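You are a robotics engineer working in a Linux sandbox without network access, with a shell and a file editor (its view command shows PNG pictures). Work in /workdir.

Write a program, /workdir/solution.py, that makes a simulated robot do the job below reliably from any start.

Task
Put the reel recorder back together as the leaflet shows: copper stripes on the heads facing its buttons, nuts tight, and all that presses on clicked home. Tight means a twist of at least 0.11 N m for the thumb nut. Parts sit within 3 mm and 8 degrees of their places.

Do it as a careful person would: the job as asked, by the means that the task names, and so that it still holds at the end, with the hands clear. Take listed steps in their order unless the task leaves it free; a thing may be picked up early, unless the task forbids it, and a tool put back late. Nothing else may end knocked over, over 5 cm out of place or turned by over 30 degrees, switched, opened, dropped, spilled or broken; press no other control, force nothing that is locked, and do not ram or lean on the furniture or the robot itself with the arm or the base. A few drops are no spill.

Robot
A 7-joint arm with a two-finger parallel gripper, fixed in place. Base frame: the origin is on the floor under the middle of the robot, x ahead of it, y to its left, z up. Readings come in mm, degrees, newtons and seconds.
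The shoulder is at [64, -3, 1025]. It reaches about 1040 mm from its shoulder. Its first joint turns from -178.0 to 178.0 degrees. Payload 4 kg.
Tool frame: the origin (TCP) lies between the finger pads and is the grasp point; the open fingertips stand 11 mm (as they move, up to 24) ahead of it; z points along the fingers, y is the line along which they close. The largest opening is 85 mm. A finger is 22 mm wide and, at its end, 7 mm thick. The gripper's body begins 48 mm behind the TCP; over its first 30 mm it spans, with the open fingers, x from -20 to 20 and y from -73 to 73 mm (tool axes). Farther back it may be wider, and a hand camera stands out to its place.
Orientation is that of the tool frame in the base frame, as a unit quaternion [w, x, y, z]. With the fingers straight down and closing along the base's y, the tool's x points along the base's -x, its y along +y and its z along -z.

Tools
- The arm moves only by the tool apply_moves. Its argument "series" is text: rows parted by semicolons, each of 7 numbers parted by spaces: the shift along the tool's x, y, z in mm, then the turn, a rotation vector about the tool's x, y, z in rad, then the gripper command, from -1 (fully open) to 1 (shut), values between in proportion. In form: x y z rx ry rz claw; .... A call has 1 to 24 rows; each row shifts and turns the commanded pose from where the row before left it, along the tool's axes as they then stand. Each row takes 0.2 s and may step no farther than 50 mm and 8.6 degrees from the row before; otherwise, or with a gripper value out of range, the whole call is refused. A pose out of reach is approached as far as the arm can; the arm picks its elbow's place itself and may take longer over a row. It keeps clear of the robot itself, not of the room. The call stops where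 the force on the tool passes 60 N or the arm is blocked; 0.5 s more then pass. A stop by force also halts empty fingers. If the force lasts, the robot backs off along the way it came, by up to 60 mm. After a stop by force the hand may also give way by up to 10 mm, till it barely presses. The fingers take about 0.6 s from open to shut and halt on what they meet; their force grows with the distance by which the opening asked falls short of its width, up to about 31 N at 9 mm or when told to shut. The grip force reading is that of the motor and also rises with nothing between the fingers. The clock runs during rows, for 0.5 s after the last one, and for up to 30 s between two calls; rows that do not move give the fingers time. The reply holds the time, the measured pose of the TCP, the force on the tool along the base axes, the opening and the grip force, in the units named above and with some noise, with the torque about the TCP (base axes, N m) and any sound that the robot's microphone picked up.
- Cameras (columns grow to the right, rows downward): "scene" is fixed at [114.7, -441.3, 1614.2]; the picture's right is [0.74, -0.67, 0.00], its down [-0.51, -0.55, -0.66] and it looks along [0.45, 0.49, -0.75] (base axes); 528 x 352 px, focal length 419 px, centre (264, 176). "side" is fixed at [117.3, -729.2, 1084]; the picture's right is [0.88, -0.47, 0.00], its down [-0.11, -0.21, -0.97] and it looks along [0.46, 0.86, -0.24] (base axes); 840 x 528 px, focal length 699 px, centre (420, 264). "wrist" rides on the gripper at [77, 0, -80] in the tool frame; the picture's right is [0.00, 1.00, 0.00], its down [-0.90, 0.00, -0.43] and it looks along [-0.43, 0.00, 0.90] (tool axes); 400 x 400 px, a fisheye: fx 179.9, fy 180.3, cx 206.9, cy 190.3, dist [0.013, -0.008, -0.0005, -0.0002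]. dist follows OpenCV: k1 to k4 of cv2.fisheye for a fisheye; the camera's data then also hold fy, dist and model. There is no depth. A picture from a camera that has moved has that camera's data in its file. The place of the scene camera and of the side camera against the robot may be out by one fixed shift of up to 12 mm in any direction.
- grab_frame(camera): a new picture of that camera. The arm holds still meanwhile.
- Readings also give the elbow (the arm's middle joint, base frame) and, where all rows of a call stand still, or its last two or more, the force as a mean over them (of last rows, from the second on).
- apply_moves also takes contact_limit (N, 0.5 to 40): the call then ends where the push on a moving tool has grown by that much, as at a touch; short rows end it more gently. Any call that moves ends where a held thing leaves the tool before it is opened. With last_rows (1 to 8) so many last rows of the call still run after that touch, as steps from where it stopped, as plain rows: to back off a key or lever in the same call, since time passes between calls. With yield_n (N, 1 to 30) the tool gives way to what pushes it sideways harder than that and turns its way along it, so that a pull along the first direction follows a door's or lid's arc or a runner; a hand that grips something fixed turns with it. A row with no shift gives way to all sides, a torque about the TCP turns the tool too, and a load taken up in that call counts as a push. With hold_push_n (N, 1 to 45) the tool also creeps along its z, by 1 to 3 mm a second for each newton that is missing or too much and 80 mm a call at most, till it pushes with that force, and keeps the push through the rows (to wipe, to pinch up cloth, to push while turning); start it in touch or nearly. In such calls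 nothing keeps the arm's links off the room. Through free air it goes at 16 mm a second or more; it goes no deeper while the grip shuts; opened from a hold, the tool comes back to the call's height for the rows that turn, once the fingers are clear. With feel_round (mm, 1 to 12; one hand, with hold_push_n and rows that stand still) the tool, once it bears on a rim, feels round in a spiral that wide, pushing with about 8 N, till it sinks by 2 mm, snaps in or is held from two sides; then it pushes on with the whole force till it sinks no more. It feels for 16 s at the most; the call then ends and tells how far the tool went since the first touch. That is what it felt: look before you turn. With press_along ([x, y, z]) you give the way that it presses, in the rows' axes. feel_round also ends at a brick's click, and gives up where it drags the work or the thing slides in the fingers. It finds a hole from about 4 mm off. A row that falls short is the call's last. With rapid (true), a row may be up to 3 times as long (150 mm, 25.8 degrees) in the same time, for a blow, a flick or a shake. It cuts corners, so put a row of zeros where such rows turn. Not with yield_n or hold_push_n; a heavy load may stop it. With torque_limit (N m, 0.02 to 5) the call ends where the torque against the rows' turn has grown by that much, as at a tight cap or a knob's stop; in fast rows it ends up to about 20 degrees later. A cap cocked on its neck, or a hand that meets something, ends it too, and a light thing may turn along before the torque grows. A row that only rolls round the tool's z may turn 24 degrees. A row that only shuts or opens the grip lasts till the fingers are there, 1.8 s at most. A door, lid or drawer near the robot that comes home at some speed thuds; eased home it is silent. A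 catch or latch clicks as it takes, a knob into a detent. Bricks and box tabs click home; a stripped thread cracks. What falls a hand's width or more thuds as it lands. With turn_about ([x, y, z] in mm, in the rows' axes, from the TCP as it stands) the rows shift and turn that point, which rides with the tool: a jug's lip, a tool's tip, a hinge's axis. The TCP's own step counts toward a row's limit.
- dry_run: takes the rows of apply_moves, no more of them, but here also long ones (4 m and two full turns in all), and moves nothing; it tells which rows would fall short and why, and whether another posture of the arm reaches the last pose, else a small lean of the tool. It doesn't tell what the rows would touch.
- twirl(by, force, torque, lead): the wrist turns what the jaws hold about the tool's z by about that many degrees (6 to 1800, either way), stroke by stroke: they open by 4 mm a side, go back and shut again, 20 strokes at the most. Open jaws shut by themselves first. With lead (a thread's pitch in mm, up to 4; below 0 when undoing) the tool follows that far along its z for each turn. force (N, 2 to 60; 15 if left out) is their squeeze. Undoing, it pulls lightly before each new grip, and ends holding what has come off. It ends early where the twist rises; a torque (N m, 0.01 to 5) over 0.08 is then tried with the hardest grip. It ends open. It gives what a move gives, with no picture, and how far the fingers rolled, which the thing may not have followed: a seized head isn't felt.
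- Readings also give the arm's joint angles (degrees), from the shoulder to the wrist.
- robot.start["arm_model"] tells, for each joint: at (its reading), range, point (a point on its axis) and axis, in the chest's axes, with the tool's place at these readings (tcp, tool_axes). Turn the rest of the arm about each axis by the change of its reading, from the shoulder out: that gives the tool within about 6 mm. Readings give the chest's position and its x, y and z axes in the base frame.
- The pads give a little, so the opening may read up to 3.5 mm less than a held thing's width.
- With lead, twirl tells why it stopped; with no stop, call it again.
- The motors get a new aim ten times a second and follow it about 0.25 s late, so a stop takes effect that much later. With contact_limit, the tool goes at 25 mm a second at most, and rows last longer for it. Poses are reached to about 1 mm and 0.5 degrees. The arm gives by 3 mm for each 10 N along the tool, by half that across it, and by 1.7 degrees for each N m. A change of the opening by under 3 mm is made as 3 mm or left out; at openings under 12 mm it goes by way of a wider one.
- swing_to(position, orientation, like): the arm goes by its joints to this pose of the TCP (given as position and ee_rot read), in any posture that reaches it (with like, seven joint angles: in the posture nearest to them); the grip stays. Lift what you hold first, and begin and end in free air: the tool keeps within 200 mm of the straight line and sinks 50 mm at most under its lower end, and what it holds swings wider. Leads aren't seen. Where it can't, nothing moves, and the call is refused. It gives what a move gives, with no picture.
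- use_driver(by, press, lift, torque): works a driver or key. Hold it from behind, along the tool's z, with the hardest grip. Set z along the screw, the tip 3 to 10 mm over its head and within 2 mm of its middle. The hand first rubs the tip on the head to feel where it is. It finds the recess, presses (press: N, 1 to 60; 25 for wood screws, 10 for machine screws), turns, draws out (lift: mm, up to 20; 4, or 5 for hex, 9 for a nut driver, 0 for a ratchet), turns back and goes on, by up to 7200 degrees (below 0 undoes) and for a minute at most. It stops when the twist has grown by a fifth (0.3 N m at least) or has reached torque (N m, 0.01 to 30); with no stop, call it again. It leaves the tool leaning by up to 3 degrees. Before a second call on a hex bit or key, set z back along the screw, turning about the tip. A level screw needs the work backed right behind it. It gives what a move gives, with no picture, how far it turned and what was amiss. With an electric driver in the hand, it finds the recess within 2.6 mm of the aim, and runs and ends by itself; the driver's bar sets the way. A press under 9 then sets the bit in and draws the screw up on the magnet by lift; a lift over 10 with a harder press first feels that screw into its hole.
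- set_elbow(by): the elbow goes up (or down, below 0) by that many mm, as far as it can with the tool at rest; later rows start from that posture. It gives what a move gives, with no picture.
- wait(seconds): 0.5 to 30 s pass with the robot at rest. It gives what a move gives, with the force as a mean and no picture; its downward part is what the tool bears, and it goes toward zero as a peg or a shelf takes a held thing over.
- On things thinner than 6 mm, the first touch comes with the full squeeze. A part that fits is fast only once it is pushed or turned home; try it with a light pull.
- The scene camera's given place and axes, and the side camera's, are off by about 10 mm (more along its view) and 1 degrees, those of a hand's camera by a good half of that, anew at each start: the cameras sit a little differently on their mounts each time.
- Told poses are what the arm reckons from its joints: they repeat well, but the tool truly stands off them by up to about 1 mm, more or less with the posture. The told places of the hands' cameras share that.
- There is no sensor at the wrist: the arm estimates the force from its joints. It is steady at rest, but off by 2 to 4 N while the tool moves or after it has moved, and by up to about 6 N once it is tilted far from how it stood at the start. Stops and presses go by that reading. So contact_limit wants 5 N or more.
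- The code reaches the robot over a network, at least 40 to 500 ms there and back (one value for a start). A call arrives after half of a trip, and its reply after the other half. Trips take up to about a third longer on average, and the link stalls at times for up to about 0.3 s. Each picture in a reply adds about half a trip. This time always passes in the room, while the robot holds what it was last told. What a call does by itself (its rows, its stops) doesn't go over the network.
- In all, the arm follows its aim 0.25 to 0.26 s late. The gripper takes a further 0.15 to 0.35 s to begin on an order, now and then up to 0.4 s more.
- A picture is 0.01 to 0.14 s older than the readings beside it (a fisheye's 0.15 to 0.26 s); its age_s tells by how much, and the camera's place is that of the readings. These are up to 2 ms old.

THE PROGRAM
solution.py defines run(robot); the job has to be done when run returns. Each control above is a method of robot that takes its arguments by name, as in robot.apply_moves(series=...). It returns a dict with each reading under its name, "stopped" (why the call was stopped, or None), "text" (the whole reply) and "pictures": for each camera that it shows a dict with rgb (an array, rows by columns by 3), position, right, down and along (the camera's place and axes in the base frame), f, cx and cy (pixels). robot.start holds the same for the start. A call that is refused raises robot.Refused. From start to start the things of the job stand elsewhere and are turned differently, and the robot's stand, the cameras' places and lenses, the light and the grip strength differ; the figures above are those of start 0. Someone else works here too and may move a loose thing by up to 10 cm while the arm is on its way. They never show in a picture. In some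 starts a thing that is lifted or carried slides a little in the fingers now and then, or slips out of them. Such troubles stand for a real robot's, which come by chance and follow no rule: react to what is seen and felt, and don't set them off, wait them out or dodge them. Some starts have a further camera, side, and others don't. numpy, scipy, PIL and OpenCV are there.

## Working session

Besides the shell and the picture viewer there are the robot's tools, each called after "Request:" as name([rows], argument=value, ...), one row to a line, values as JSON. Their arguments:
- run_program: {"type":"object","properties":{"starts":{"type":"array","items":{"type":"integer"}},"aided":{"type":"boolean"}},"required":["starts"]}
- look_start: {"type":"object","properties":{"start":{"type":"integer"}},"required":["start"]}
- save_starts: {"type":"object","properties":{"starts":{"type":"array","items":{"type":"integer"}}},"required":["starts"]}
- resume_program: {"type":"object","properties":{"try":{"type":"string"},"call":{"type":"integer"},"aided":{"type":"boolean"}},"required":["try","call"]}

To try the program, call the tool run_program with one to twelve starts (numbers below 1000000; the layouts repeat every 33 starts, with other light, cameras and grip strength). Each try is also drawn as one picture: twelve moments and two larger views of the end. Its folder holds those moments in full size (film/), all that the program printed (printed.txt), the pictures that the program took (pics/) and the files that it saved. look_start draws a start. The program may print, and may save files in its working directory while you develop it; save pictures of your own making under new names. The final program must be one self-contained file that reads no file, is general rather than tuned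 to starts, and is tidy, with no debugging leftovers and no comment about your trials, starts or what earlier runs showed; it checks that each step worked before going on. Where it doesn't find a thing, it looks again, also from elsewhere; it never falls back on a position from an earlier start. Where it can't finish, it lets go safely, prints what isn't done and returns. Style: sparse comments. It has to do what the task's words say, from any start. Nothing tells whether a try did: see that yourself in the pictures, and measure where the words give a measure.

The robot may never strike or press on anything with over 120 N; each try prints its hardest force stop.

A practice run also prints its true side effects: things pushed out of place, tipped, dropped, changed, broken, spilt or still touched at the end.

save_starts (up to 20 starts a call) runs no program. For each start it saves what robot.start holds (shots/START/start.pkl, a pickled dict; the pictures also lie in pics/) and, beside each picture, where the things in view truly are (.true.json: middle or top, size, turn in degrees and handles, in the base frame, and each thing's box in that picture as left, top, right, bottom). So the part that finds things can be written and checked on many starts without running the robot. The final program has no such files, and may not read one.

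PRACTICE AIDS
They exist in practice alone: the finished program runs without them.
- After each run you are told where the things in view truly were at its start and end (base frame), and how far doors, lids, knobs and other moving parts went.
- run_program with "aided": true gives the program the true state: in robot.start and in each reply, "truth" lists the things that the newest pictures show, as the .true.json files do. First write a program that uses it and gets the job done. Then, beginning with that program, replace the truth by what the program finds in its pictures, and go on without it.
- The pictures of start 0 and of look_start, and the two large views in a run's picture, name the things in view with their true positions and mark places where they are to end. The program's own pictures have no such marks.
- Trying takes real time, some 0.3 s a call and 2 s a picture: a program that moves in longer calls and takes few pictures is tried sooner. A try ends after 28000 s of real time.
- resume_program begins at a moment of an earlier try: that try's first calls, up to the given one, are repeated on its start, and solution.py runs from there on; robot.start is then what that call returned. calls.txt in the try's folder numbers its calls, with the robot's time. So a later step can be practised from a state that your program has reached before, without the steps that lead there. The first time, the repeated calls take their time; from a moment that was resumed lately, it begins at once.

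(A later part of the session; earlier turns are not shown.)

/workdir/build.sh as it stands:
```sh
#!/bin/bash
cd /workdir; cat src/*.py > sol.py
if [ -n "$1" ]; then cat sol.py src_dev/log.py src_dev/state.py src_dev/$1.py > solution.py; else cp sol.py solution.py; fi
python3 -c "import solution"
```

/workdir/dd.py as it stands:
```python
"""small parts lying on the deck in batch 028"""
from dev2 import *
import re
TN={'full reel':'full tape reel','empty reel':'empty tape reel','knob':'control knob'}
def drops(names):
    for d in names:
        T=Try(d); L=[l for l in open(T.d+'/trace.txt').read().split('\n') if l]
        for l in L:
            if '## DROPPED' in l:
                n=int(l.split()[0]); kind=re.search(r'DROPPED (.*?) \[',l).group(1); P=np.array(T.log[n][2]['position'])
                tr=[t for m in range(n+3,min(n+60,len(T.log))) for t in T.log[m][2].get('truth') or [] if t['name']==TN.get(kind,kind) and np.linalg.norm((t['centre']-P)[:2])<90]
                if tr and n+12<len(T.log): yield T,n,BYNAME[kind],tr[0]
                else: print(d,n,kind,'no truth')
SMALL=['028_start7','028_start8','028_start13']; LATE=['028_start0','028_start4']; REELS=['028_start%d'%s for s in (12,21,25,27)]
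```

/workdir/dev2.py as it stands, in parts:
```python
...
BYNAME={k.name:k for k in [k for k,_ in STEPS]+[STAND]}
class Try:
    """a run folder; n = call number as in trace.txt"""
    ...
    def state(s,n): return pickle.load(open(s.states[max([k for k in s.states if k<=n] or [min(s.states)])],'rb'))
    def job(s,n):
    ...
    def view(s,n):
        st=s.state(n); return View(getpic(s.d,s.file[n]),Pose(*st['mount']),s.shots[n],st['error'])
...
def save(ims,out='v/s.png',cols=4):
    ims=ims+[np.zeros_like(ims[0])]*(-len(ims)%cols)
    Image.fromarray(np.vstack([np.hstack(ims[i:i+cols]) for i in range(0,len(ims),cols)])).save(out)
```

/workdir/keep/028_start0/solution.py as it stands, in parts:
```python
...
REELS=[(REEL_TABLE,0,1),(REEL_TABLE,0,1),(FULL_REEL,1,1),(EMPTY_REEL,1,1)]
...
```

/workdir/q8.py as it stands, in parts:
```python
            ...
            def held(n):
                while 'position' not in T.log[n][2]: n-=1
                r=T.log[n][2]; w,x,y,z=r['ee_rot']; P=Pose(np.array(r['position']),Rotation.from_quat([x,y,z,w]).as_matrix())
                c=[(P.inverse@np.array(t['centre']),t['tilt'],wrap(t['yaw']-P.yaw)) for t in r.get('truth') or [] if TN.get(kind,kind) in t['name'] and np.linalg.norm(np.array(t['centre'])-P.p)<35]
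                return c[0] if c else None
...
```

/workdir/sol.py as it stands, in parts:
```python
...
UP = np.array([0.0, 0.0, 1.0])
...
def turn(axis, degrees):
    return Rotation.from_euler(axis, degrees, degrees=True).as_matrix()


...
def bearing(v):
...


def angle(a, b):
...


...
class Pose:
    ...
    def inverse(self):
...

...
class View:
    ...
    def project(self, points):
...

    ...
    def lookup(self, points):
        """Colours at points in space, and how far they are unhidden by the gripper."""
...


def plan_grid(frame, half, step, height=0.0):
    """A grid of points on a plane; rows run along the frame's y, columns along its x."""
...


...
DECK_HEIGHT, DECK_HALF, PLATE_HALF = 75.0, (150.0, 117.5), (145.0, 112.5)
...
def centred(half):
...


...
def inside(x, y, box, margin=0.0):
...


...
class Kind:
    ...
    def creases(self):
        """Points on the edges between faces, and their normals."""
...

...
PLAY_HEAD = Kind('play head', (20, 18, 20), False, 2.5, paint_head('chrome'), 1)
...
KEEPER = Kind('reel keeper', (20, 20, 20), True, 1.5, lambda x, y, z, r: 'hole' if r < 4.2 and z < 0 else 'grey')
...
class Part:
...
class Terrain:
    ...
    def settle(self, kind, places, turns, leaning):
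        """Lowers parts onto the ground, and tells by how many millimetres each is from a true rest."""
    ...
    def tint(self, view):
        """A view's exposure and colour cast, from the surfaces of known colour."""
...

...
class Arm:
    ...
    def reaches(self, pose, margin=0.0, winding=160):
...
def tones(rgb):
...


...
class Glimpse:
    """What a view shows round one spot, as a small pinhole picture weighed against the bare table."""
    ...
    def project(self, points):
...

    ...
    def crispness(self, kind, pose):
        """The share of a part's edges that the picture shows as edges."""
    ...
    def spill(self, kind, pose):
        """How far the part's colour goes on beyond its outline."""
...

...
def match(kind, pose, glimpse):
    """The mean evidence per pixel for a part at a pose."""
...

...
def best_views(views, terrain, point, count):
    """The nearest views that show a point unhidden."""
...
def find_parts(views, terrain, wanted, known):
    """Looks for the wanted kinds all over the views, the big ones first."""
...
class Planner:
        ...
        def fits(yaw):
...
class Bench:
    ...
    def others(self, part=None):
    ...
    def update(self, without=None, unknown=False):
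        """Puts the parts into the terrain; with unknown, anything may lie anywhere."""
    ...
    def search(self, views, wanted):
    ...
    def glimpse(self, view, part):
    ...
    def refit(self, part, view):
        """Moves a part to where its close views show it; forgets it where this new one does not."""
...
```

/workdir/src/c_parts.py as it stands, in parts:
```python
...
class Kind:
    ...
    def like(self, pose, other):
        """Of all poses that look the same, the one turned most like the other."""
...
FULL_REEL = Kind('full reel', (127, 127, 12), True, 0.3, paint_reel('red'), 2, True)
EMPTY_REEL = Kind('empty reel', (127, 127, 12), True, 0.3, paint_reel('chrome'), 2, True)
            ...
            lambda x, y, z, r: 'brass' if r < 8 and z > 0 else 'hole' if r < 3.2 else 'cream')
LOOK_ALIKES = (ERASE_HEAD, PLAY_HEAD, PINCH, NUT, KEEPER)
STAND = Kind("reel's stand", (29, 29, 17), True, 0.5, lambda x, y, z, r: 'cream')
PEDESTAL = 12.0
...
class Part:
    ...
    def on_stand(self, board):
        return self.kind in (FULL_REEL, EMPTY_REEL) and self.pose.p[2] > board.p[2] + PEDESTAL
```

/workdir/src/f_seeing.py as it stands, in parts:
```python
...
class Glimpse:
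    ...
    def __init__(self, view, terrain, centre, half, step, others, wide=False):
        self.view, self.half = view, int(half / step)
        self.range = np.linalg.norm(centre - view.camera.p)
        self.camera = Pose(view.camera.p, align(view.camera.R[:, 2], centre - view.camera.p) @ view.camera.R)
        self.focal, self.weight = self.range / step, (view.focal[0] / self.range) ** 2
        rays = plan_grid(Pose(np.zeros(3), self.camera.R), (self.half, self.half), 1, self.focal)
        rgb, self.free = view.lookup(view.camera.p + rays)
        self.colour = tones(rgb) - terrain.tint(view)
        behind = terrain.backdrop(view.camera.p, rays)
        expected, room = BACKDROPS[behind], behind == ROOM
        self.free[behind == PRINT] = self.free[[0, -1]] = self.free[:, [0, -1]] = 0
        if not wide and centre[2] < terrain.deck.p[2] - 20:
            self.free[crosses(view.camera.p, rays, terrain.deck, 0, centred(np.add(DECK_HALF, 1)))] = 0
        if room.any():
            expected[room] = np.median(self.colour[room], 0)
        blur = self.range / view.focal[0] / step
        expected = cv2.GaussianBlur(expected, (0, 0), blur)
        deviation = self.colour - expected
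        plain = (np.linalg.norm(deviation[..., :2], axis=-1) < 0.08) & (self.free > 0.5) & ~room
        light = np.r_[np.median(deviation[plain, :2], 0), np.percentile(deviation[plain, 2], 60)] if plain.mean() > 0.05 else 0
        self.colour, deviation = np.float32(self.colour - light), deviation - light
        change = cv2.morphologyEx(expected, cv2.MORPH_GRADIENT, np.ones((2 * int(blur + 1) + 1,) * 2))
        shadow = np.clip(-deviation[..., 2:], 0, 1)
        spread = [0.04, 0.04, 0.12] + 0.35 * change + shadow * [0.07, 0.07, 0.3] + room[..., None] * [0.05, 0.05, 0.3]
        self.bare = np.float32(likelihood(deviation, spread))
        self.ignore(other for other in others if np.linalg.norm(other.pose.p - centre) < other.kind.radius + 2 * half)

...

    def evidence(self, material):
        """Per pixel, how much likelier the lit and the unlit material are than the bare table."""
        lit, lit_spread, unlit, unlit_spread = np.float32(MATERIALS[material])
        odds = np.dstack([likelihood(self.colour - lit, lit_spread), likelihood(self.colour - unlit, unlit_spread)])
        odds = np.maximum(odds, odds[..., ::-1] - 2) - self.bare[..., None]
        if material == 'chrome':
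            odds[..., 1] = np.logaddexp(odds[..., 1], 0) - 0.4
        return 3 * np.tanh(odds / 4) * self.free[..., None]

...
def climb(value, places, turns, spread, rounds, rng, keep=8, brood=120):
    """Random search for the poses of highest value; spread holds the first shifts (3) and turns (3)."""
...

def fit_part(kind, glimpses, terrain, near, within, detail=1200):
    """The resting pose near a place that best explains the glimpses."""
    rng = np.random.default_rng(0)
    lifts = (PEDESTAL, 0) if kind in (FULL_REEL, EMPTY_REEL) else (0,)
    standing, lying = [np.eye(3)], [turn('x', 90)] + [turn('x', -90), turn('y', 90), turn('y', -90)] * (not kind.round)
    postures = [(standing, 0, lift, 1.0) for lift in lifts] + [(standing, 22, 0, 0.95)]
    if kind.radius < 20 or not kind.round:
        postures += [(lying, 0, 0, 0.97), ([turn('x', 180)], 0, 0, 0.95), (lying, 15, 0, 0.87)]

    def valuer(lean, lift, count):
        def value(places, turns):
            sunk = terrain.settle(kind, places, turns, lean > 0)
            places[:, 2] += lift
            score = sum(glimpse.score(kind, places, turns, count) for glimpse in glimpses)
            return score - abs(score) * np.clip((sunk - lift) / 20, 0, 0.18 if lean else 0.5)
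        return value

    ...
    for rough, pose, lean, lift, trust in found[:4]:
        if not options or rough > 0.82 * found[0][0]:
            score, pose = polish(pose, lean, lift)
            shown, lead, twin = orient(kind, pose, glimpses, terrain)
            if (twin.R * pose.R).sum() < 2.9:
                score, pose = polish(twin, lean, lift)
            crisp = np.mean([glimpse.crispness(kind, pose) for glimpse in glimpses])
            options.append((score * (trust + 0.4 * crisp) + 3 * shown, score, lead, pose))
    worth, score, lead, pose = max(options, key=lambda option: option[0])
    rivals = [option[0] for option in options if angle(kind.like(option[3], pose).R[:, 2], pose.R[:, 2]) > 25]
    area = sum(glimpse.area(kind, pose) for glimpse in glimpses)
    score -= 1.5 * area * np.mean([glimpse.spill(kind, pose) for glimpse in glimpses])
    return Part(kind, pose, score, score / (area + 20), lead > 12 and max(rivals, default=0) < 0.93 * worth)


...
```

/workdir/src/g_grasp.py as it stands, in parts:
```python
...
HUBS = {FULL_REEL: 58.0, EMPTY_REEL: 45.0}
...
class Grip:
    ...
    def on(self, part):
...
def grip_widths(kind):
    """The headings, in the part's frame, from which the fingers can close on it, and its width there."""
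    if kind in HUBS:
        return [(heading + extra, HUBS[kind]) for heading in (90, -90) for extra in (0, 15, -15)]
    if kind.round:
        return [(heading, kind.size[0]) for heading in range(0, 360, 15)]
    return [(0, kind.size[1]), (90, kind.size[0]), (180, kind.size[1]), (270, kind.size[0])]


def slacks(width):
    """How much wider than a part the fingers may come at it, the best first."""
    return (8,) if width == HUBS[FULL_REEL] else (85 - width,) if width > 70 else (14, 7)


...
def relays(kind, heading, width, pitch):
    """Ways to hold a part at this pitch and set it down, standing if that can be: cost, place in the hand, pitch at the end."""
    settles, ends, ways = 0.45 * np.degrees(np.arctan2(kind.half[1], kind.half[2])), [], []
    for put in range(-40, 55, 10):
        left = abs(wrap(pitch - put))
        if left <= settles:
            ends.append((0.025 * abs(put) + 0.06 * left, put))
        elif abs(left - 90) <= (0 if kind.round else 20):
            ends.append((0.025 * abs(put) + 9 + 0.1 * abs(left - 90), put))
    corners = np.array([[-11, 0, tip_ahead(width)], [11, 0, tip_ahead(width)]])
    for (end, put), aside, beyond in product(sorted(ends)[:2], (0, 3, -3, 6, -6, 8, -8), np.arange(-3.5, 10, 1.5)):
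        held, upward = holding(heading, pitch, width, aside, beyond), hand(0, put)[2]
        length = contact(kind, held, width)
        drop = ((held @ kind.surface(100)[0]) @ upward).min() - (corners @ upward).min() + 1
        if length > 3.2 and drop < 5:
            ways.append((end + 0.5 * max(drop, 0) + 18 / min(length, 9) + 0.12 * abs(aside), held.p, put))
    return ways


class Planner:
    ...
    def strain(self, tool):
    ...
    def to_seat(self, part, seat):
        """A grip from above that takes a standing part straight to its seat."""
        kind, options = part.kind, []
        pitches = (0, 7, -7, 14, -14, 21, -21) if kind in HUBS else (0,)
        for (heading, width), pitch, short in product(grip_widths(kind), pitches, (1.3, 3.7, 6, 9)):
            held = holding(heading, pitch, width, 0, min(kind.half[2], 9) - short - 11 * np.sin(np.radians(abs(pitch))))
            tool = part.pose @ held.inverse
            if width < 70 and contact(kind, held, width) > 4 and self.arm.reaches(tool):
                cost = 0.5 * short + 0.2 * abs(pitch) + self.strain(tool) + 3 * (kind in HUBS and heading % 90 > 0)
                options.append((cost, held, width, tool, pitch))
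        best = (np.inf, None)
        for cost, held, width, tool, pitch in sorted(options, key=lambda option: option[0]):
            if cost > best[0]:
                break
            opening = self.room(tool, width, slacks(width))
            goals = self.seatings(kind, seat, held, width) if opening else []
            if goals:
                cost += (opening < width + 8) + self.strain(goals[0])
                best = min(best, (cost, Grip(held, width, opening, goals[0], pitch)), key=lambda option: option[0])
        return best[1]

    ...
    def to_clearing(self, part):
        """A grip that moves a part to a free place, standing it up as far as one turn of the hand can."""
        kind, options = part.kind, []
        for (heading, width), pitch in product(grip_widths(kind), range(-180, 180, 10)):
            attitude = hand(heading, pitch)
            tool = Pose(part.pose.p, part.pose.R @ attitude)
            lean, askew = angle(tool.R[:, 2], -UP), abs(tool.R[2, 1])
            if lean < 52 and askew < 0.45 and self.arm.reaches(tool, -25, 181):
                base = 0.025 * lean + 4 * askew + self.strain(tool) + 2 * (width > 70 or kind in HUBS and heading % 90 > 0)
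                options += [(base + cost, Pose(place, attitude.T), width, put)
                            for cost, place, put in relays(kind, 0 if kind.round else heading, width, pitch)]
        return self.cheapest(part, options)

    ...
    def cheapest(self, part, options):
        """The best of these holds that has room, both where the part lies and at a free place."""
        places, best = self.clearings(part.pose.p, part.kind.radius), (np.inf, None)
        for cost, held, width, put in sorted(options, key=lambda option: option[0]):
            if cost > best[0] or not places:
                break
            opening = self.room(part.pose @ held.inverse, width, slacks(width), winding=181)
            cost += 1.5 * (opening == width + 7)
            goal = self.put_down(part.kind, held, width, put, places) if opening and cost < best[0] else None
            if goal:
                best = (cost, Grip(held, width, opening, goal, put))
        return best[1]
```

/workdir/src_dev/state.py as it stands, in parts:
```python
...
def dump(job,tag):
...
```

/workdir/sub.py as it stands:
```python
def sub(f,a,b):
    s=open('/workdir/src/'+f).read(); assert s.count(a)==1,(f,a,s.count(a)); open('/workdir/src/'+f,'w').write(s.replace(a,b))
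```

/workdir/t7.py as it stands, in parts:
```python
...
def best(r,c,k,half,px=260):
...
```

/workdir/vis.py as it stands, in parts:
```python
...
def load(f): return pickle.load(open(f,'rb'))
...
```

```bash
cd /workdir && cat > t32.py <<'E'
from dd import *
import sol,time
ims=[]
for d,n,kind in [('028_start7',101,PLAY_HEAD),('028_start8',99,PLAY_HEAD),('028_start13',101,PLAY_HEAD),('028_start0',262,KEEPER),('028_start4',239,KEEPER)]:
    T=Try(d); job=T.job(n-6); b=job.bench; t=b.terrain
    views=[T.view(m) for m in sorted(T.shots) if m>n][:3]
    ff=sol.fit_part; fits=[]
    def f2(*a,**k):
        r=ff(*a,**k); fits.append(r); return r
    sol.fit_part=f2
    found=find_parts(views,t,[kind],b.others()); sol.fit_part=ff
    D=t.deck.inverse
    print(T.d[9:],n,kind.name,(D@np.array(T.log[n][2]['position'])).round(),
      '|',' '.join('%s t%.0f m%.2f s%.0f'%((D@f.pose.p).round().astype(int).tolist(),f.pose.tilt,f.match,f.score) for f in sorted(fits,key=lambda f:-f.match)[:3]))
    v=views[0]; im=u8(v.rgb).copy()
    for f in found: cv2.circle(im,tuple(int(c) for c in v.project(f.pose.p)),22,(255,0,0),1)
    ims.append(im)
save(ims,cols=3)
E
python3 -W ignore t32.py
```

```text
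start7 101 play head [-55. -27.  66.] | [-50, -2, 12] t90 m0.01 s12 [-23, 106, 14] t54 m-0.17 s-94 [-40, -50, 12] t89 m-0.19 s-87
start8 99 play head [ 26. -63.  66.] | [55, -73, 9] t90 m0.02 s14 [-54, 226, -74] t0 m0.00 s0 [-93, 226, -74] t0 m0.00 s0
start13 101 play head [-79. -86.  66.] | [-25, 218, -74] t0 m0.00 s0 [14, 216, -74] t0 m0.00 s0 [84, 219, -74] t0 m0.00 s0
start0 262 reel keeper [-98.   9.  66.] | [-181, 185, -74] t0 m0.00 s0 [1, 193, -74] t0 m0.00 s0 [-219, -241, -71] t37 m-0.16 s-46
start4 239 reel keeper [-122.   50.   66.] | [-69, 103, 10] t89 m0.70 s46 [-235, -246, -74] t90 m-0.05 s-10 [-299, -242, -71] t41 m-0.32 s-80
```

View /workdir/v/s.png

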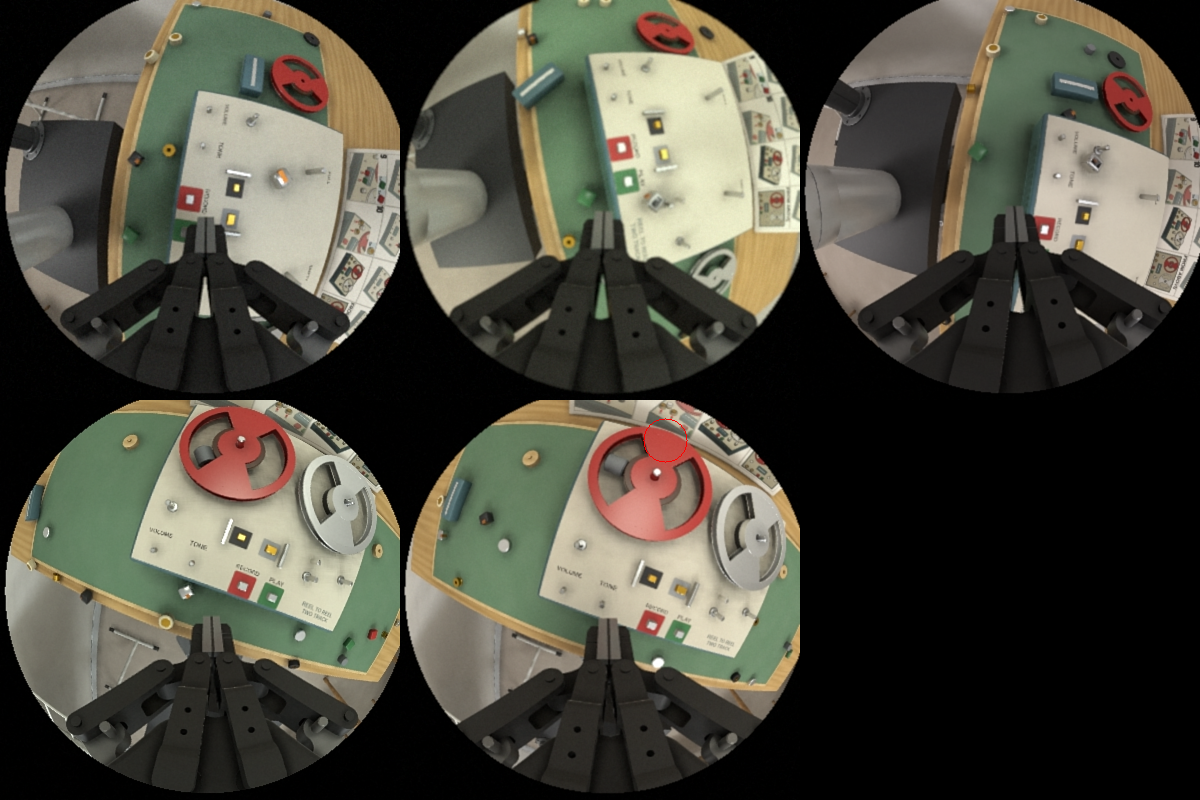

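```bash
cd /workdir && cat > q9.py <<'E'
from dev2 import *
import re
out=[]
for d in sorted(glob.glob('runs/01[69]_start*')+glob.glob('runs/02[369]_start*')):
    T=Try(d); L=open(d+'/trace.txt').read().split('\n'); st=T.state(10000); D=Pose(*st['deck'])
    for n,(name,k,r) in enumerate(T.log):
        if 'left the tool' in (r.get('stopped') or ''):
            before=[l for l in L if l and 'picked' in l and int(l.split()[0])<=n][-1]
            m=int(before.split()[0])
            if n-m>6: continue
            kind=re.search(r'picked (.*?) p\[',before).group(1)
            a=np.array(T.log[m-1][2]['position']); b=np.array(r['position'])
            out.append((round(np.linalg.norm((b-a)[:2])),round((b-a)[2]),round(r['t']-T.log[m-1][2]['t'],1),kind[:9],(D.inverse@b).round().astype(int)[:2].tolist()))
for o in sorted(out): print(*o,end=' | ')
E
python3 -W ignore q9.py
```

```text
0 93 2.9 thumb nut [380, -9] | 0 100 2.9 erase hea [-265, -197] | 0 119 3.0 play head [-263, -53] | 0 120 3.6 empty ree [256, 63] | 1 59 2.6 red cap [488, -117] | 1 84 2.6 reel tabl [370, -22] | 1 118 3.4 guide rol [187, 30] | 1 118 3.6 play head [329, -123] | 1 134 3.6 full reel [-358, -2] | 7 105 2.9 guide rol [-299, 45] | 22 106 3.1 reel tabl [-291, 207] | 28 118 3.6 play head [-301, -110] | 29 31 3.8 play head [-380, -90] | 60 44 4.5 thumb nut [303, -175] | 77 108 3.7 thumb nut [-214, -56] | 83 110 3.9 reel tabl [-220, -69] | 90 29 4.1 empty ree [-282, -10] | 90 44 6.9 play head [-394, -87] | 101 108 5.3 guide rol [-185, -50] | 102 119 4.5 play head [-212, -54] | 146 112 4.4 thumb nut [-151, -64] | 148 37 3.6 head cove [-273, -104] | 156 44 3.4 thumb nut [295, -92] | 158 21 6.7 reel tabl [381, 7] | 164 120 4.2 pinch rol [13, 114] | 173 119 5.2 pinch rol [166, -64] | 194 135 4.7 thumb nut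 [34, 231] | 214 119 4.9 knob [45, 181] | 223 118 4.7 thumb nut [-216, -126] | 237 118 4.7 guide rol [-200, -130] | 246 113 6.7 guide rol [-130, -46] | 276 41 4.9 reel tabl [-295, -76] | 354 95 7.8 green cap [26, -100] | 
```

```bash
cd /workdir && cat > t33.py <<'E'
from dd import *
import sol,time
ims=[]
for T,n,kind,tr in drops(REELS):
    job=T.job(n-6); b=job.bench; P=np.array(tr['centre']); t=b.terrain
    views=[T.view(m) for m in sorted(T.shots) if m>n][:3]
    ff=sol.fit_part; fits=[]
    def f2(*a,**k):
        r=ff(*a,**k); r.near=a[3]; fits.append(r); return r
    sol.fit_part=f2; t0=time.time()
    found=find_parts(views,t,[kind],b.others()); sol.fit_part=ff
    D=t.deck.inverse
    print(T.d[9:],n,kind.name,(D@P).round().astype(int),tr['tilt'],'%.0fs'%(time.time()-t0),
      '|',' '.join('%s>%s t%.0f m%.2f s%.0f'%((f.near-P).round().astype(int).tolist(),(f.pose.p-P).round().astype(int).tolist(),f.pose.tilt,f.match,f.score) for f in sorted(fits,key=lambda f:-f.score)[:2]))
    for v in views[:1]:
        im=u8(v.rgb).copy()
        for f in found:
            for q in v.project(f.pose@f.kind.creases()[0]): cv2.circle(im,tuple(int(c) for c in q),1,(0,0,255),-1)
        ims.append(im[:300])
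save(ims,cols=4)
E
python3 -W ignore t33.py
```

```text
start12 174 full reel [-173   47  -21] 52 1s | [-10, -4, -33]>[0, 1, 0] t53 m1.82 s3534
start12 395 empty reel [184  49 -25] 45 1s | [-1, 14, -29]>[4, 8, 1] t50 m1.48 s4874
start21 190 full reel [-168   54  -18] 57 1s | [46, -102, 39]>[59, -117, 33] t11 m1.68 s560
start21 720 empty reel [35 34 14] 7 1s | [20, 0, 7]>[1, -1, -8] t0 m0.69 s14355
start25 197 full reel [-119   49   11] 11 1s | [2, 8, 10]>[0, 0, -5] t0 m2.12 s39232
start25 387 empty reel [119  49  10] 7 1s | [32, -6, 11]>[4, 2, -4] t0 m1.45 s21440
start27 195 full reel [-173   54  -22] 52 1s | [-10, -10, -32]>[-1, 0, -3] t49 m2.16 s15491
start27 375 empty reel [108  54  14] 11 1s | [39, -5, 7]>[9, 4, -8] t0 m0.81 s11936
```

View /workdir/v/s.png

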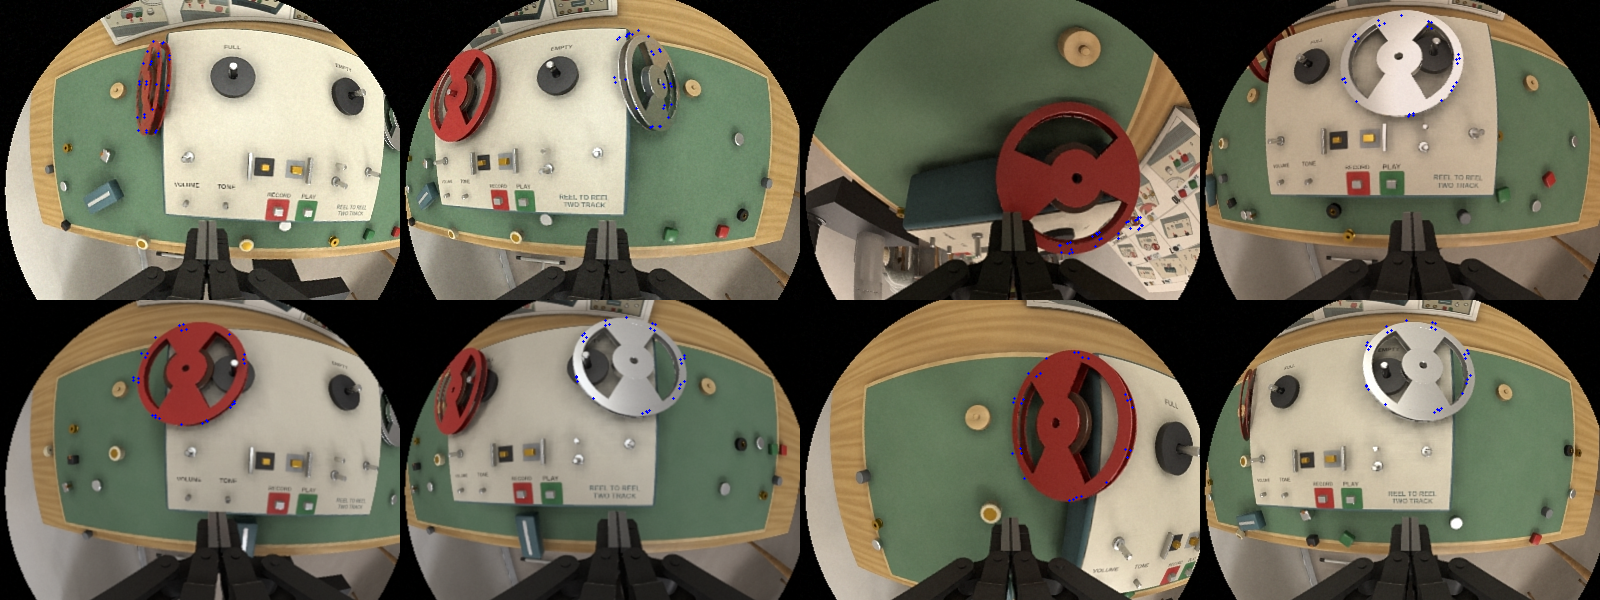

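```bash
cd /workdir && cp -r src src_bak029 && cat > e7.py <<'E'
from sub import sub
sub('c_parts.py',"LOOK_ALIKES = (","REELS = (FULL_REEL, EMPTY_REEL)\nLOOK_ALIKES = (")
sub('c_parts.py',"""        return self.kind in (FULL_REEL, EMPTY_REEL) and self.pose.p[2] > board.p[2] + PEDESTAL""",
"""        return self.kind in REELS and abs(self.pose.p[2] - self.kind.half[2] - board.p[2] - PEDESTAL) < 1""")
sub('f_seeing.py',"centre[2] < terrain.deck.p[2] - 20:","centre[2] < terrain.deck.p[2] - 45:")
sub('f_seeing.py',"""    lifts = (PEDESTAL, 0) if kind in (FULL_REEL, EMPTY_REEL) else (0,)
""","""    lifts = (PEDESTAL, 0) if kind in REELS else (0,)
""")
sub('f_seeing.py',"""
    def valuer(lean, lift, count):
        def value(places, turns):
            sunk = terrain.settle(kind, places, turns, lean > 0)
""","""
    def valuer(lean, lift, count):
        def value(places, turns):
            sunk = terrain.settle(kind, places, turns, lean > 0)
""")
sub('f_seeing.py',"""    worth, score, lead, pose = max(options, key=lambda option: option[0])
""","""    worth, score, lead, pose = max(options, key=lambda option: option[0])
    if kind in REELS and inside(*(terrain.deck.inverse @ near)[:2], centred(DECK_HALF), kind.radius):
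        score, pose = prop(kind, glimpses, pose, detail, rng)
""")
sub('f_seeing.py',"""def fit_part(""",'''def prop(kind, glimpses, pose, detail, rng):
    """Fits a reel that has fallen on or against the deck, where anything may bear it."""
    def valuer(count):
        return lambda places, turns: sum(glimpse.score(kind, places, turns, count) for glimpse in glimpses)

    for shift, swing, count in ((15, 20, 300), (5, 8, detail), (1.5, 2.5, 2 * detail)):
        score, pose = climb(valuer(count), pose.p[None], pose.R[None], np.repeat((shift, swing), 3), 10, rng)
    return score, kind.like(pose, Pose(pose.p, np.eye(3)))


def fit_part(''')
E
python3 e7.py && ./build.sh full && python3 -W ignore t33.py
```

```text
start12 174 full reel [-173   47  -21] 52 1s | [-10, -4, -33]>[-2, -1, -25] t39 m0.57 s1395
start12 395 empty reel [184  49 -25] 45 1s | [-1, 14, -29]>[6, 5, -30] t50 m0.88 s3206
start21 190 full reel [-168   54  -18] 57 1s | [46, -102, 39]>[55, -203, 24] t16 m1.94 s1216
start21 720 empty reel [35 34 14] 7 1s | [20, 0, 7]>[1, -1, -6] t12 m0.91 s19315
start25 197 full reel [-119   49   11] 11 1s | [2, 8, 10]>[0, 0, -4] t9 m2.32 s41993
start25 387 empty reel [119  49  10] 7 1s | [32, -6, 11]>[0, 1, -5] t6 m1.70 s24418
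start27 195 full reel [-173   54  -22] 52 1s | [-10, -10, -32]>[-1, -7, -17] t30 m0.78 s6468
start27 375 empty reel [108  54  14] 11 1s | [39, -5, 7]>[1, 0, -4] t9 m1.75 s22654
```

```bash
cd /workdir && cat > e7.py <<'E'
from sub import sub
sub('f_seeing.py',"""        return lambda places, turns: sum(glimpse.score(kind, places, turns, count) for glimpse in glimpses)
""","""        return lambda places, turns: sum(glimpse.score(kind, places, turns, count) * glimpse.nearness(places)
                                         for glimpse in glimpses)
""")
sub('f_seeing.py',"""    def evidence(self""","""    def nearness(self, places):
        return (self.range / np.linalg.norm(places - self.camera.p, axis=1)) ** 2

    def evidence(self""")
E
python3 e7.py && ./build.sh full && python3 -W ignore t33.py
```

```text
start12 174 full reel [-173   47  -21] 52 1s | [-10, -4, -33]>[2, -3, 7] t50 m2.36 s4798
start12 395 empty reel [184  49 -25] 45 1s | [-1, 14, -29]>[1, 10, 11] t50 m2.00 s6518
start21 190 full reel [-168   54  -18] 57 1s | [46, -102, 39]>[81, -96, 32] t11 m2.06 s596
start21 720 empty reel [35 34 14] 7 1s | [20, 0, 7]>[1, 0, -3] t11 m0.85 s17892
start25 197 full reel [-119   49   11] 11 1s | [2, 8, 10]>[-1, 0, 0] t11 m2.06 s37600
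start25 387 empty reel [119  49  10] 7 1s | [32, -6, 11]>[0, 1, -1] t6 m1.60 s22447
start27 195 full reel [-173   54  -22] 52 1s | [-10, -10, -32]>[-1, -1, 2] t47 m3.00 s22320
start27 375 empty reel [108  54  14] 11 1s | [39, -5, 7]>[0, 0, 0] t10 m1.73 s22168
```

```bash
cd /workdir && cat > t34.py <<'E'
from dd import *
import sol,time
def recs(T):
    f=open(T.d+'/refits.pkl','rb')
    while True:
        try: yield pickle.load(f)
        except EOFError: return
out=[]
for T,n,kind,tr in drops(REELS):
    job=T.job(n-6); b=job.bench; P=np.array(tr['centre']); t=b.terrain; s=''
    R=[r for r in recs(T) if r['kind']==kind.name and r['ns'][0]>n]
    R=[r for r in R if np.linalg.norm(r['prior'][0]-P)<40]
    R=[r for r in R if r['ns'][0]==R[0]['ns'][0]][:5]
    if R:
        part=Part(kind,Pose(*R[0]['prior'])); b.loose.append(part)
        for r in R:
            try: b.refit(part,T.view(r['ns'][-1]))
            except Lost: s+=' LOST'; break
            s+=' %s t%.0f m%.1f%s'%((part.pose.p-P).round().astype(int).tolist(),part.pose.tilt,part.match,'?'*(not part.sure))
        out.append((T.d,n,kind.name,part.pose.p,part.pose.R))
    print(T.d[9:],n,kind.name,tr['tilt'],s)
pickle.dump(out,open('t34.pkl','wb'))
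E
python3 -W ignore t34.py
```

```text
start12 174 full reel 52  [1, 0, 0] t44 m2.3 [0, 0, -2] t51 m2.0 [0, 0, -2] t51 m2.0
start12 395 empty reel 45  [1, 2, -1] t44 m2.3 [0, 2, -1] t41 m1.6 [0, 2, -1] t46 m1.5
start21 190 full reel 57  [0, 0, -3] t56 m1.6 [0, -1, -2] t57 m1.5 [0, -1, -1] t57 m1.8
start21 720 empty reel 7  [0, -1, -7] t13 m1.2 [5, -1, -14] t33 m0.6?
start25 197 full reel 11  [-1, 1, -1] t12 m2.2 [-1, 1, -2] t11 m2.2 [-1, 0, -1] t11 m2.2
start25 387 empty reel 7  [0, 1, -1] t4 m1.0 [1, 1, -1] t7 m1.3 [0, 1, -2] t7 m1.2
start27 195 full reel 52  [2, 1, 4] t34 m2.1 [-1, 0, -1] t52 m1.7 [-1, 0, -1] t52 m1.9
start27 375 empty reel 11  [-1, -1, -4] t9 m1.1 [0, 0, -3] t12 m1.4 [0, 0, -3] t11 m1.3
```

```bash
cd /workdir && cat > e7.py <<'E'
from sub import sub
sub('f_seeing.py',"""def prop(kind, glimpses, pose, detail, rng):""","""def prop(kind, glimpses, terrain, pose, detail, rng):""")
sub('f_seeing.py',"""prop(kind, glimpses, pose, detail, rng)
""","""prop(kind, glimpses, terrain, pose, detail, rng)
""")
sub('f_seeing.py',"""    def valuer(count):
        return lambda places, turns: sum(glimpse.score(kind, places, turns, count) * glimpse.nearness(places)
                                         for glimpse in glimpses)
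""","""    def value(count, places, turns):
        lowest = places.copy()
        terrain.settle(kind, lowest, turns, True)
        places[:, 2] = np.maximum(places[:, 2], lowest[:, 2] - 1)
        return sum(glimpse.score(kind, places, turns, count) * glimpse.nearness(places) for glimpse in glimpses)
""")
sub('f_seeing.py',"climb(valuer(count), pose.p[None]","climb(partial(value, count), pose.p[None]")
sub('g_grasp.py',"for extra in (0, 15, -15)]","for extra in (0, 15, -15, 30, -30)]")
sub('g_grasp.py',"""def slacks(""",'''def awkwardness(kind, heading):
    """The cost of entering a reel's windows off their middle."""
    return 0.2 * abs(abs(heading) - 90) if kind in REELS else 0


def slacks(''')
sub('g_grasp.py',"self.strain(tool) + 3 * (kind in HUBS and heading % 90 > 0)","self.strain(tool) + awkwardness(kind, heading)")
sub('g_grasp.py',"2 * (width > 70 or kind in HUBS and heading % 90 > 0)","2 * (width > 70) + awkwardness(kind, heading)")
sub('g_grasp.py',"""            if lean < 52 and askew < 0.45 and self.arm.reaches(tool, -25, 181):""",
"""            if (lean < 65 if kind in REELS else lean < 52 and askew < 0.45) and self.arm.reaches(tool, -25, 181):""")
sub('g_grasp.py',"""    for (end, put), aside, beyond in product(sorted(ends)[:2], (0, 3, -3, 6, -6, 8, -8), np.arange(-3.5, 10, 1.5)):""",
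"""    asides = (0, 3, -3) if kind in REELS else (0, 3, -3, 6, -6, 8, -8)
    for (end, put), aside, beyond in product(sorted(ends)[:2], asides, np.arange(-3.5, 10, 1.5)):""")
E
python3 e7.py && sed -i 's/kind in HUBS/kind in REELS/' src/*.py && ./build.sh full && python3 -W ignore t34.py && cat > t35.py <<'E'
from dd import *
import time
for d,n,name,p,R in pickle.load(open('t34.pkl','rb')):
    T=Try(d); job=T.job(n-6); b=job.bench; s=''
    for yaw in (0,45,90,135):
        part=Part(BYNAME[name],Pose(p,R@turn('z',yaw))); b.update(); t0=time.time()
        g=b.planner.to_clearing(part)
        s+=' | '+('none' if not g else 'lean %.0f held%s hd %.0f pitch %.0f put %d op %d'%(angle(g.on(part).R[:,2],-UP),g.held.p.round().astype(int).tolist(),bearing(g.held.R.T[:,1]),angle(g.held.R[:,2],-UP),g.pitch,g.opening))
    print(d[9:],name[:4],'%.0f'%part.pose.tilt,s)
E
python3 -W ignore t35.py
```

```text
start12 174 full reel 52  [0, 0, 0] t45 m2.3 [0, 0, -2] t51 m2.0 [0, 0, -3] t51 m2.0
start12 395 empty reel 45  [1, 1, 0] t45 m2.3 [0, 1, -1] t46 m1.7 [0, 2, -1] t46 m1.5
start21 190 full reel 57  [0, -1, -3] t57 m1.6 [0, -1, -2] t57 m1.5 [0, -1, -1] t57 m1.8
start21 720 empty reel 7  [0, -1, -3] t6 m1.3 [11, 52, 108] t79 m7.6?
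start25 197 full reel 11  [-1, 1, 0] t11 m2.2 [0, 1, -1] t9 m2.1 [-1, 0, -1] t10 m2.2
start25 387 empty reel 7  [0, 1, -1] t4 m1.1 [1, 1, -1] t7 m1.3 [0, 1, -1] t6 m1.2
start27 195 full reel 52  [-2, 4, 5] t34 m2.2 [-1, 0, -1] t52 m1.7 [-1, 0, -1] t52 m1.9
start27 375 empty reel 11  [-1, 0, -2] t8 m1.2 [0, -1, -1] t10 m1.4 [0, 0, -1] t10 m1.2
start12 full 51  | lean 41 held[0, 0, 21] hd -150 pitch 20 put 20 op 66 | lean 37 held[-3, 0, 17] hd -180 pitch 20 put 20 op 66 | lean 22 held[0, 0, 15] hd -180 pitch 30 put 20 op 66 | lean 18 held[-3, 0, 17] hd 150 pitch 50 put 40 op 66
start12 empt 46  | lean 47 held[0, 0, 22] hd -0 pitch 10 put -10 op 59 | lean 46 held[0, 0, 19] hd -0 pitch 0 put 0 op 59 | lean 46 held[0, 0, 18] hd -180 pitch 0 put 0 op 59 | lean 46 held[3, 0, 18] hd -180 pitch 0 put 0 op 59
start21 full 57  | lean 48 held[3, 0, 17] hd 30 pitch 30 put 20 op 66 | lean 45 held[-3, 0, 18] hd -0 pitch 20 put 20 op 66 | lean 37 held[0, 0, 15] hd -0 pitch 20 put 10 op 66 | lean 28 held[0, 0, 15] hd -30 pitch 30 put 20 op 66
start21 empt 79  | lean 57 held[0, 0, 19] hd -0 pitch 50 put 40 op 59 | lean 30 held[0, 0, 19] hd -0 pitch 50 put 40 op 59 | lean 20 held[0, 0, 19] hd -15 pitch 70 put 50 op 59 | lean 57 held[0, 0, 19] hd -30 pitch 110 put 20 op 59
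start25 full 10  | lean 10 held[3, 0, 17] hd 165 pitch 0 put 0 op 66 | lean 10 held[0, 0, 15] hd -180 pitch 0 put 0 op 66 | lean 10 held[0, 0, 15] hd -180 pitch 0 put 0 op 66 | lean 10 held[0, 0, 17] hd -0 pitch 0 put 0 op 66
start25 empt 6  | lean 6 held[0, 0, 22] hd -0 pitch 0 put 0 op 52 | lean 6 held[3, 0, 21] hd -0 pitch 0 put 0 op 59 | lean 6 held[0, 0, 18] hd -180 pitch 0 put 0 op 59 | lean 6 held[0, 0, 18] hd -180 pitch 0 put 0 op 59
start27 full 52  | lean 44 held[0, 0, 20] hd -150 pitch 20 put 20 op 66 | lean 39 held[-3, 0, 18] hd -180 pitch 20 put 20 op 66 | lean 22 held[0, 0, 15] hd -180 pitch 30 put 20 op 66 | lean 17 held[0, 0, 15] hd 150 pitch 40 put 30 op 66
start27 empt 10  | lean 10 held[0, 0, 18] hd -15 pitch 0 put 0 op 59 | lean 10 held[0, 0, 18] hd -0 pitch 0 put 0 op 59 | lean 10 held[0, 0, 18] hd -180 pitch 0 put 0 op 59 | lean 10 held[0, 0, 18] hd -180 pitch 0 put 0 op 59
```

```bash
cd /workdir && cat > e7.py <<'E'
from sub import sub
sub('g_grasp.py','''def awkwardness(kind, heading):
    """The cost of entering a reel's windows off their middle."""
    return 0.2 * abs(abs(heading) - 90) if kind in REELS else 0
''','''def awkwardness(kind, heading, pitch):
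    """The cost of entering a reel's windows off their middle, toward the spokes."""
    off = abs(abs(heading) - 90)
    return 0 if kind not in REELS else 0.2 * off if off + abs(pitch) <= 40 else np.inf
''')
sub('g_grasp.py',"self.strain(tool) + awkwardness(kind, heading)","self.strain(tool) + awkwardness(kind, heading, pitch)")
sub('g_grasp.py',"2 * (width > 70) + awkwardness(kind, heading)","2 * (width > 70) + awkwardness(kind, heading, pitch)")
sub('g_grasp.py',"            if cost > best[0]:","            if cost >= best[0]:")
sub('g_grasp.py',"            if cost > best[0] or not places:","            if cost >= best[0] or not places:")
E
python3 e7.py && ./build.sh full && cat > t36.py <<'E'
from dd import *
T=Try('028_start21'); n=720; job=T.job(n-6); b=job.bench; P=b.terrain.deck@(35,34,14)
f=open(T.d+'/refits.pkl','rb'); R=[]
while True:
    try: R.append(pickle.load(f))
    except EOFError: break
ns=[r['ns'][-1] for r in R if r['kind']=='empty reel' and r['ns'][0]>n and np.linalg.norm(r['prior'][0]-P)<40][:6]; print(ns)
ims=[]; part=Part(EMPTY_REEL,Pose(P,np.eye(3)))
for m in ns:
    g=b.glimpse(T.view(m),part); rays=plan_grid(Pose(np.zeros(3),g.camera.R),(g.half,g.half),1,g.focal); rgb=g.view.lookup(g.view.camera.p+rays)[0]; e=g.evidence('chrome')
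    ims.append(cv2.resize(np.vstack([u8(rgb),u8(np.dstack([128+40*e[...,0]]*3))]),(200,400)))
save(ims,cols=6)
E
python3 -W ignore t36.py
```

```text
[731, 735]
```

View /workdir/v/s.png

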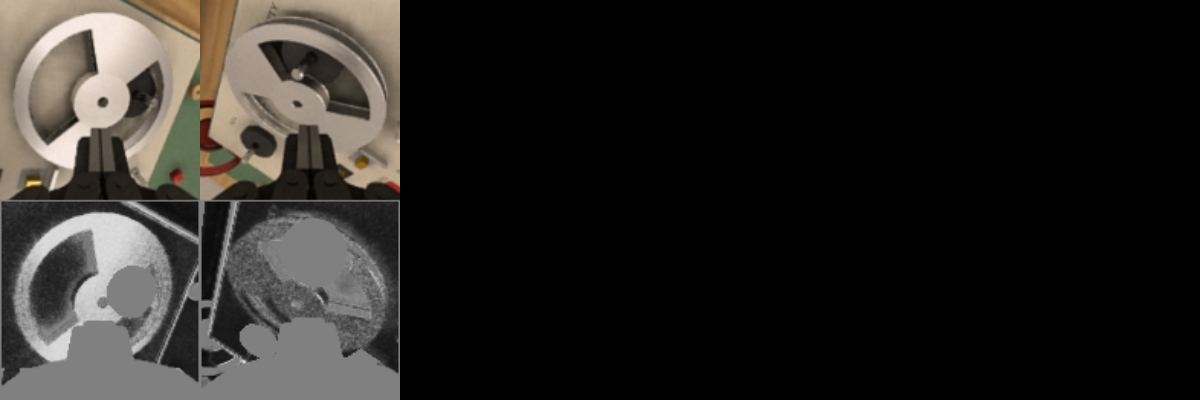

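```bash
cd /workdir && cat >> t36.py <<'E'
for m in ns:
    v=T.view(m); g=b.glimpse(v,part); rays=plan_grid(Pose(np.zeros(3),g.camera.R),(g.half,g.half),1,g.focal); raw=tones(g.view.lookup(g.view.camera.p+rays)[0])-b.terrain.tint(v)
    k=len(raw)/200; f=lambda a,x,y:a[int(y*k)-3:int(y*k)+4,int(x*k)-3:int(x*k)+4].reshape(-1,3)
    print('light',(raw-g.colour)[5,5].round(3),'reel',f(g.colour,*((140,50) if m==731 else (55,75))).mean(0).round(3),'plate',f(g.colour,*((20,25) if m==731 else (175,25))).mean(0).round(3),f(g.colour,55,75).std(0).round(3))
E
python3 -W ignore t36.py; ls t1?.py t2?.py | tr '\n' ' '; grep -l refits *.py; cat t17.py | head -40
```

```text
[731, 735]
light [ 0.    0.01 -0.02] reel [-0.02 -0.07  0.87] plate [ 0.   -0.14  0.65] [0.   0.   0.02]
light [-0.    0.01 -0.02] reel [-0.   -0.11  0.62] plate [ 0.   -0.15  0.66] [0.   0.   0.01]
t10.py t11.py t12.py t13.py t14.py t15.py t16.py t17.py t18.py t19.py t20.py t21.py t22.py t23.py t24.py t25.py t26.py t27.py t28.py t29.py ds.py
solution.py
t34.py
t36.py
from ds import *
import sol
C=[c for c in cases(*sys.argv[1].split(','),last=len(sys.argv)<3)]
out=[];ts=[]
for c in C:
    b,part,vs,G=c.glimpses(); t0=time.time(); sol.DEBUG.clear()
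    f=fit_part(c.kind,G,b.terrain,c.prior.p,5); ts.append(time.time()-t0)
    tt=c.truth and c.truth['tilt']; ft=f.pose.tilt
    if c.kind.two_faced and tt is not None and tt>90: tt=180-tt
    D=sorted(sol.DEBUG,key=lambda d:-d[-1]); rival=[d for d in D[1:] if abs(d[1]-D[0][1])>12]
    bad=tt is not None and abs(tt-ft)>12
    if f.match>.3 and (bad or rival and rival[0][-1]>.95*D[0][-1]): print('BAD' if bad else '   ',c.id,c.kind.name,len(vs),'true',tt,'lead',round(min(f.lead,999)),[tuple(round(float(x),2) for x in d) for d in [D[0]]+rival[:1]])
    if c.truth and not bad: out.append(np.r_[f.pose.p-c.truth['centre'],ft-tt])
print(len(C),'time',np.mean(ts),'sd',np.std(out,0))
```

```bash
cd /workdir && cat > t37.py <<'E'
from dd import *
ims=[]
for d,n,kind,uv in [('028_start7',101,PLAY_HEAD,(-50,-2)),('028_start8',99,PLAY_HEAD,(55,-73)),('028_start13',101,PLAY_HEAD,(-100,-48))]:
    T=Try(d); job=T.job(n-6); b=job.bench; t=b.terrain; P=t.deck@(*uv,10)
    views=[T.view(m) for m in sorted(T.shots) if m>n][:3]
    half=kind.radius+20
    gl=[Glimpse(v,t,P,half,half/45,b.others()) for v in best_views(views,t,P,3)]
    f=fit_part(kind,gl,t,P,9,600)
    print(d,(t.deck.inverse@f.pose.p).round(),'tilt %.0f m %.2f'%(f.pose.tilt,f.match),'spill',[round(float(g.spill(kind,f.pose)),2) for g in gl],[round(float(match(kind,f.pose,g)),2) for g in gl],'crisp',[round(float(g.crispness(kind,f.pose)),2) for g in gl])
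    for g in gl:
        rays=plan_grid(Pose(np.zeros(3),g.camera.R),(g.half,g.half),1,g.focal); rgb=g.view.lookup(g.view.camera.p+rays)[0]; e=g.evidence('chrome'); im=u8(rgb).copy()
        for q in g.project(f.pose@kind.creases()[0][::9]): im[int(q[1]),int(q[0])]=(255,0,0)
        ims.append(cv2.resize(np.vstack([im,u8(np.dstack([128+40*e[...,0]]*3)),u8(np.dstack([128+40*e[...,1]]*3))]),(150,450)))
save(ims,cols=9)
E
python3 -W ignore t37.py
```

```text
028_start7 [-50.  -2.  12.] tilt 93 m 0.02 spill [0.0, 0.0] [0.02, 0.02] crisp [0.65, 0.61]
028_start8 [ 55. -73.   9.] tilt 90 m 0.01 spill [0.01, 0.0] [0.07, -0.05] crisp [0.62, 0.69]
028_start13 [-96. -57.  12.] tilt 93 m -0.04 spill [0.02, 0.0] [-0.01, -0.03] crisp [0.61, 0.77]
```

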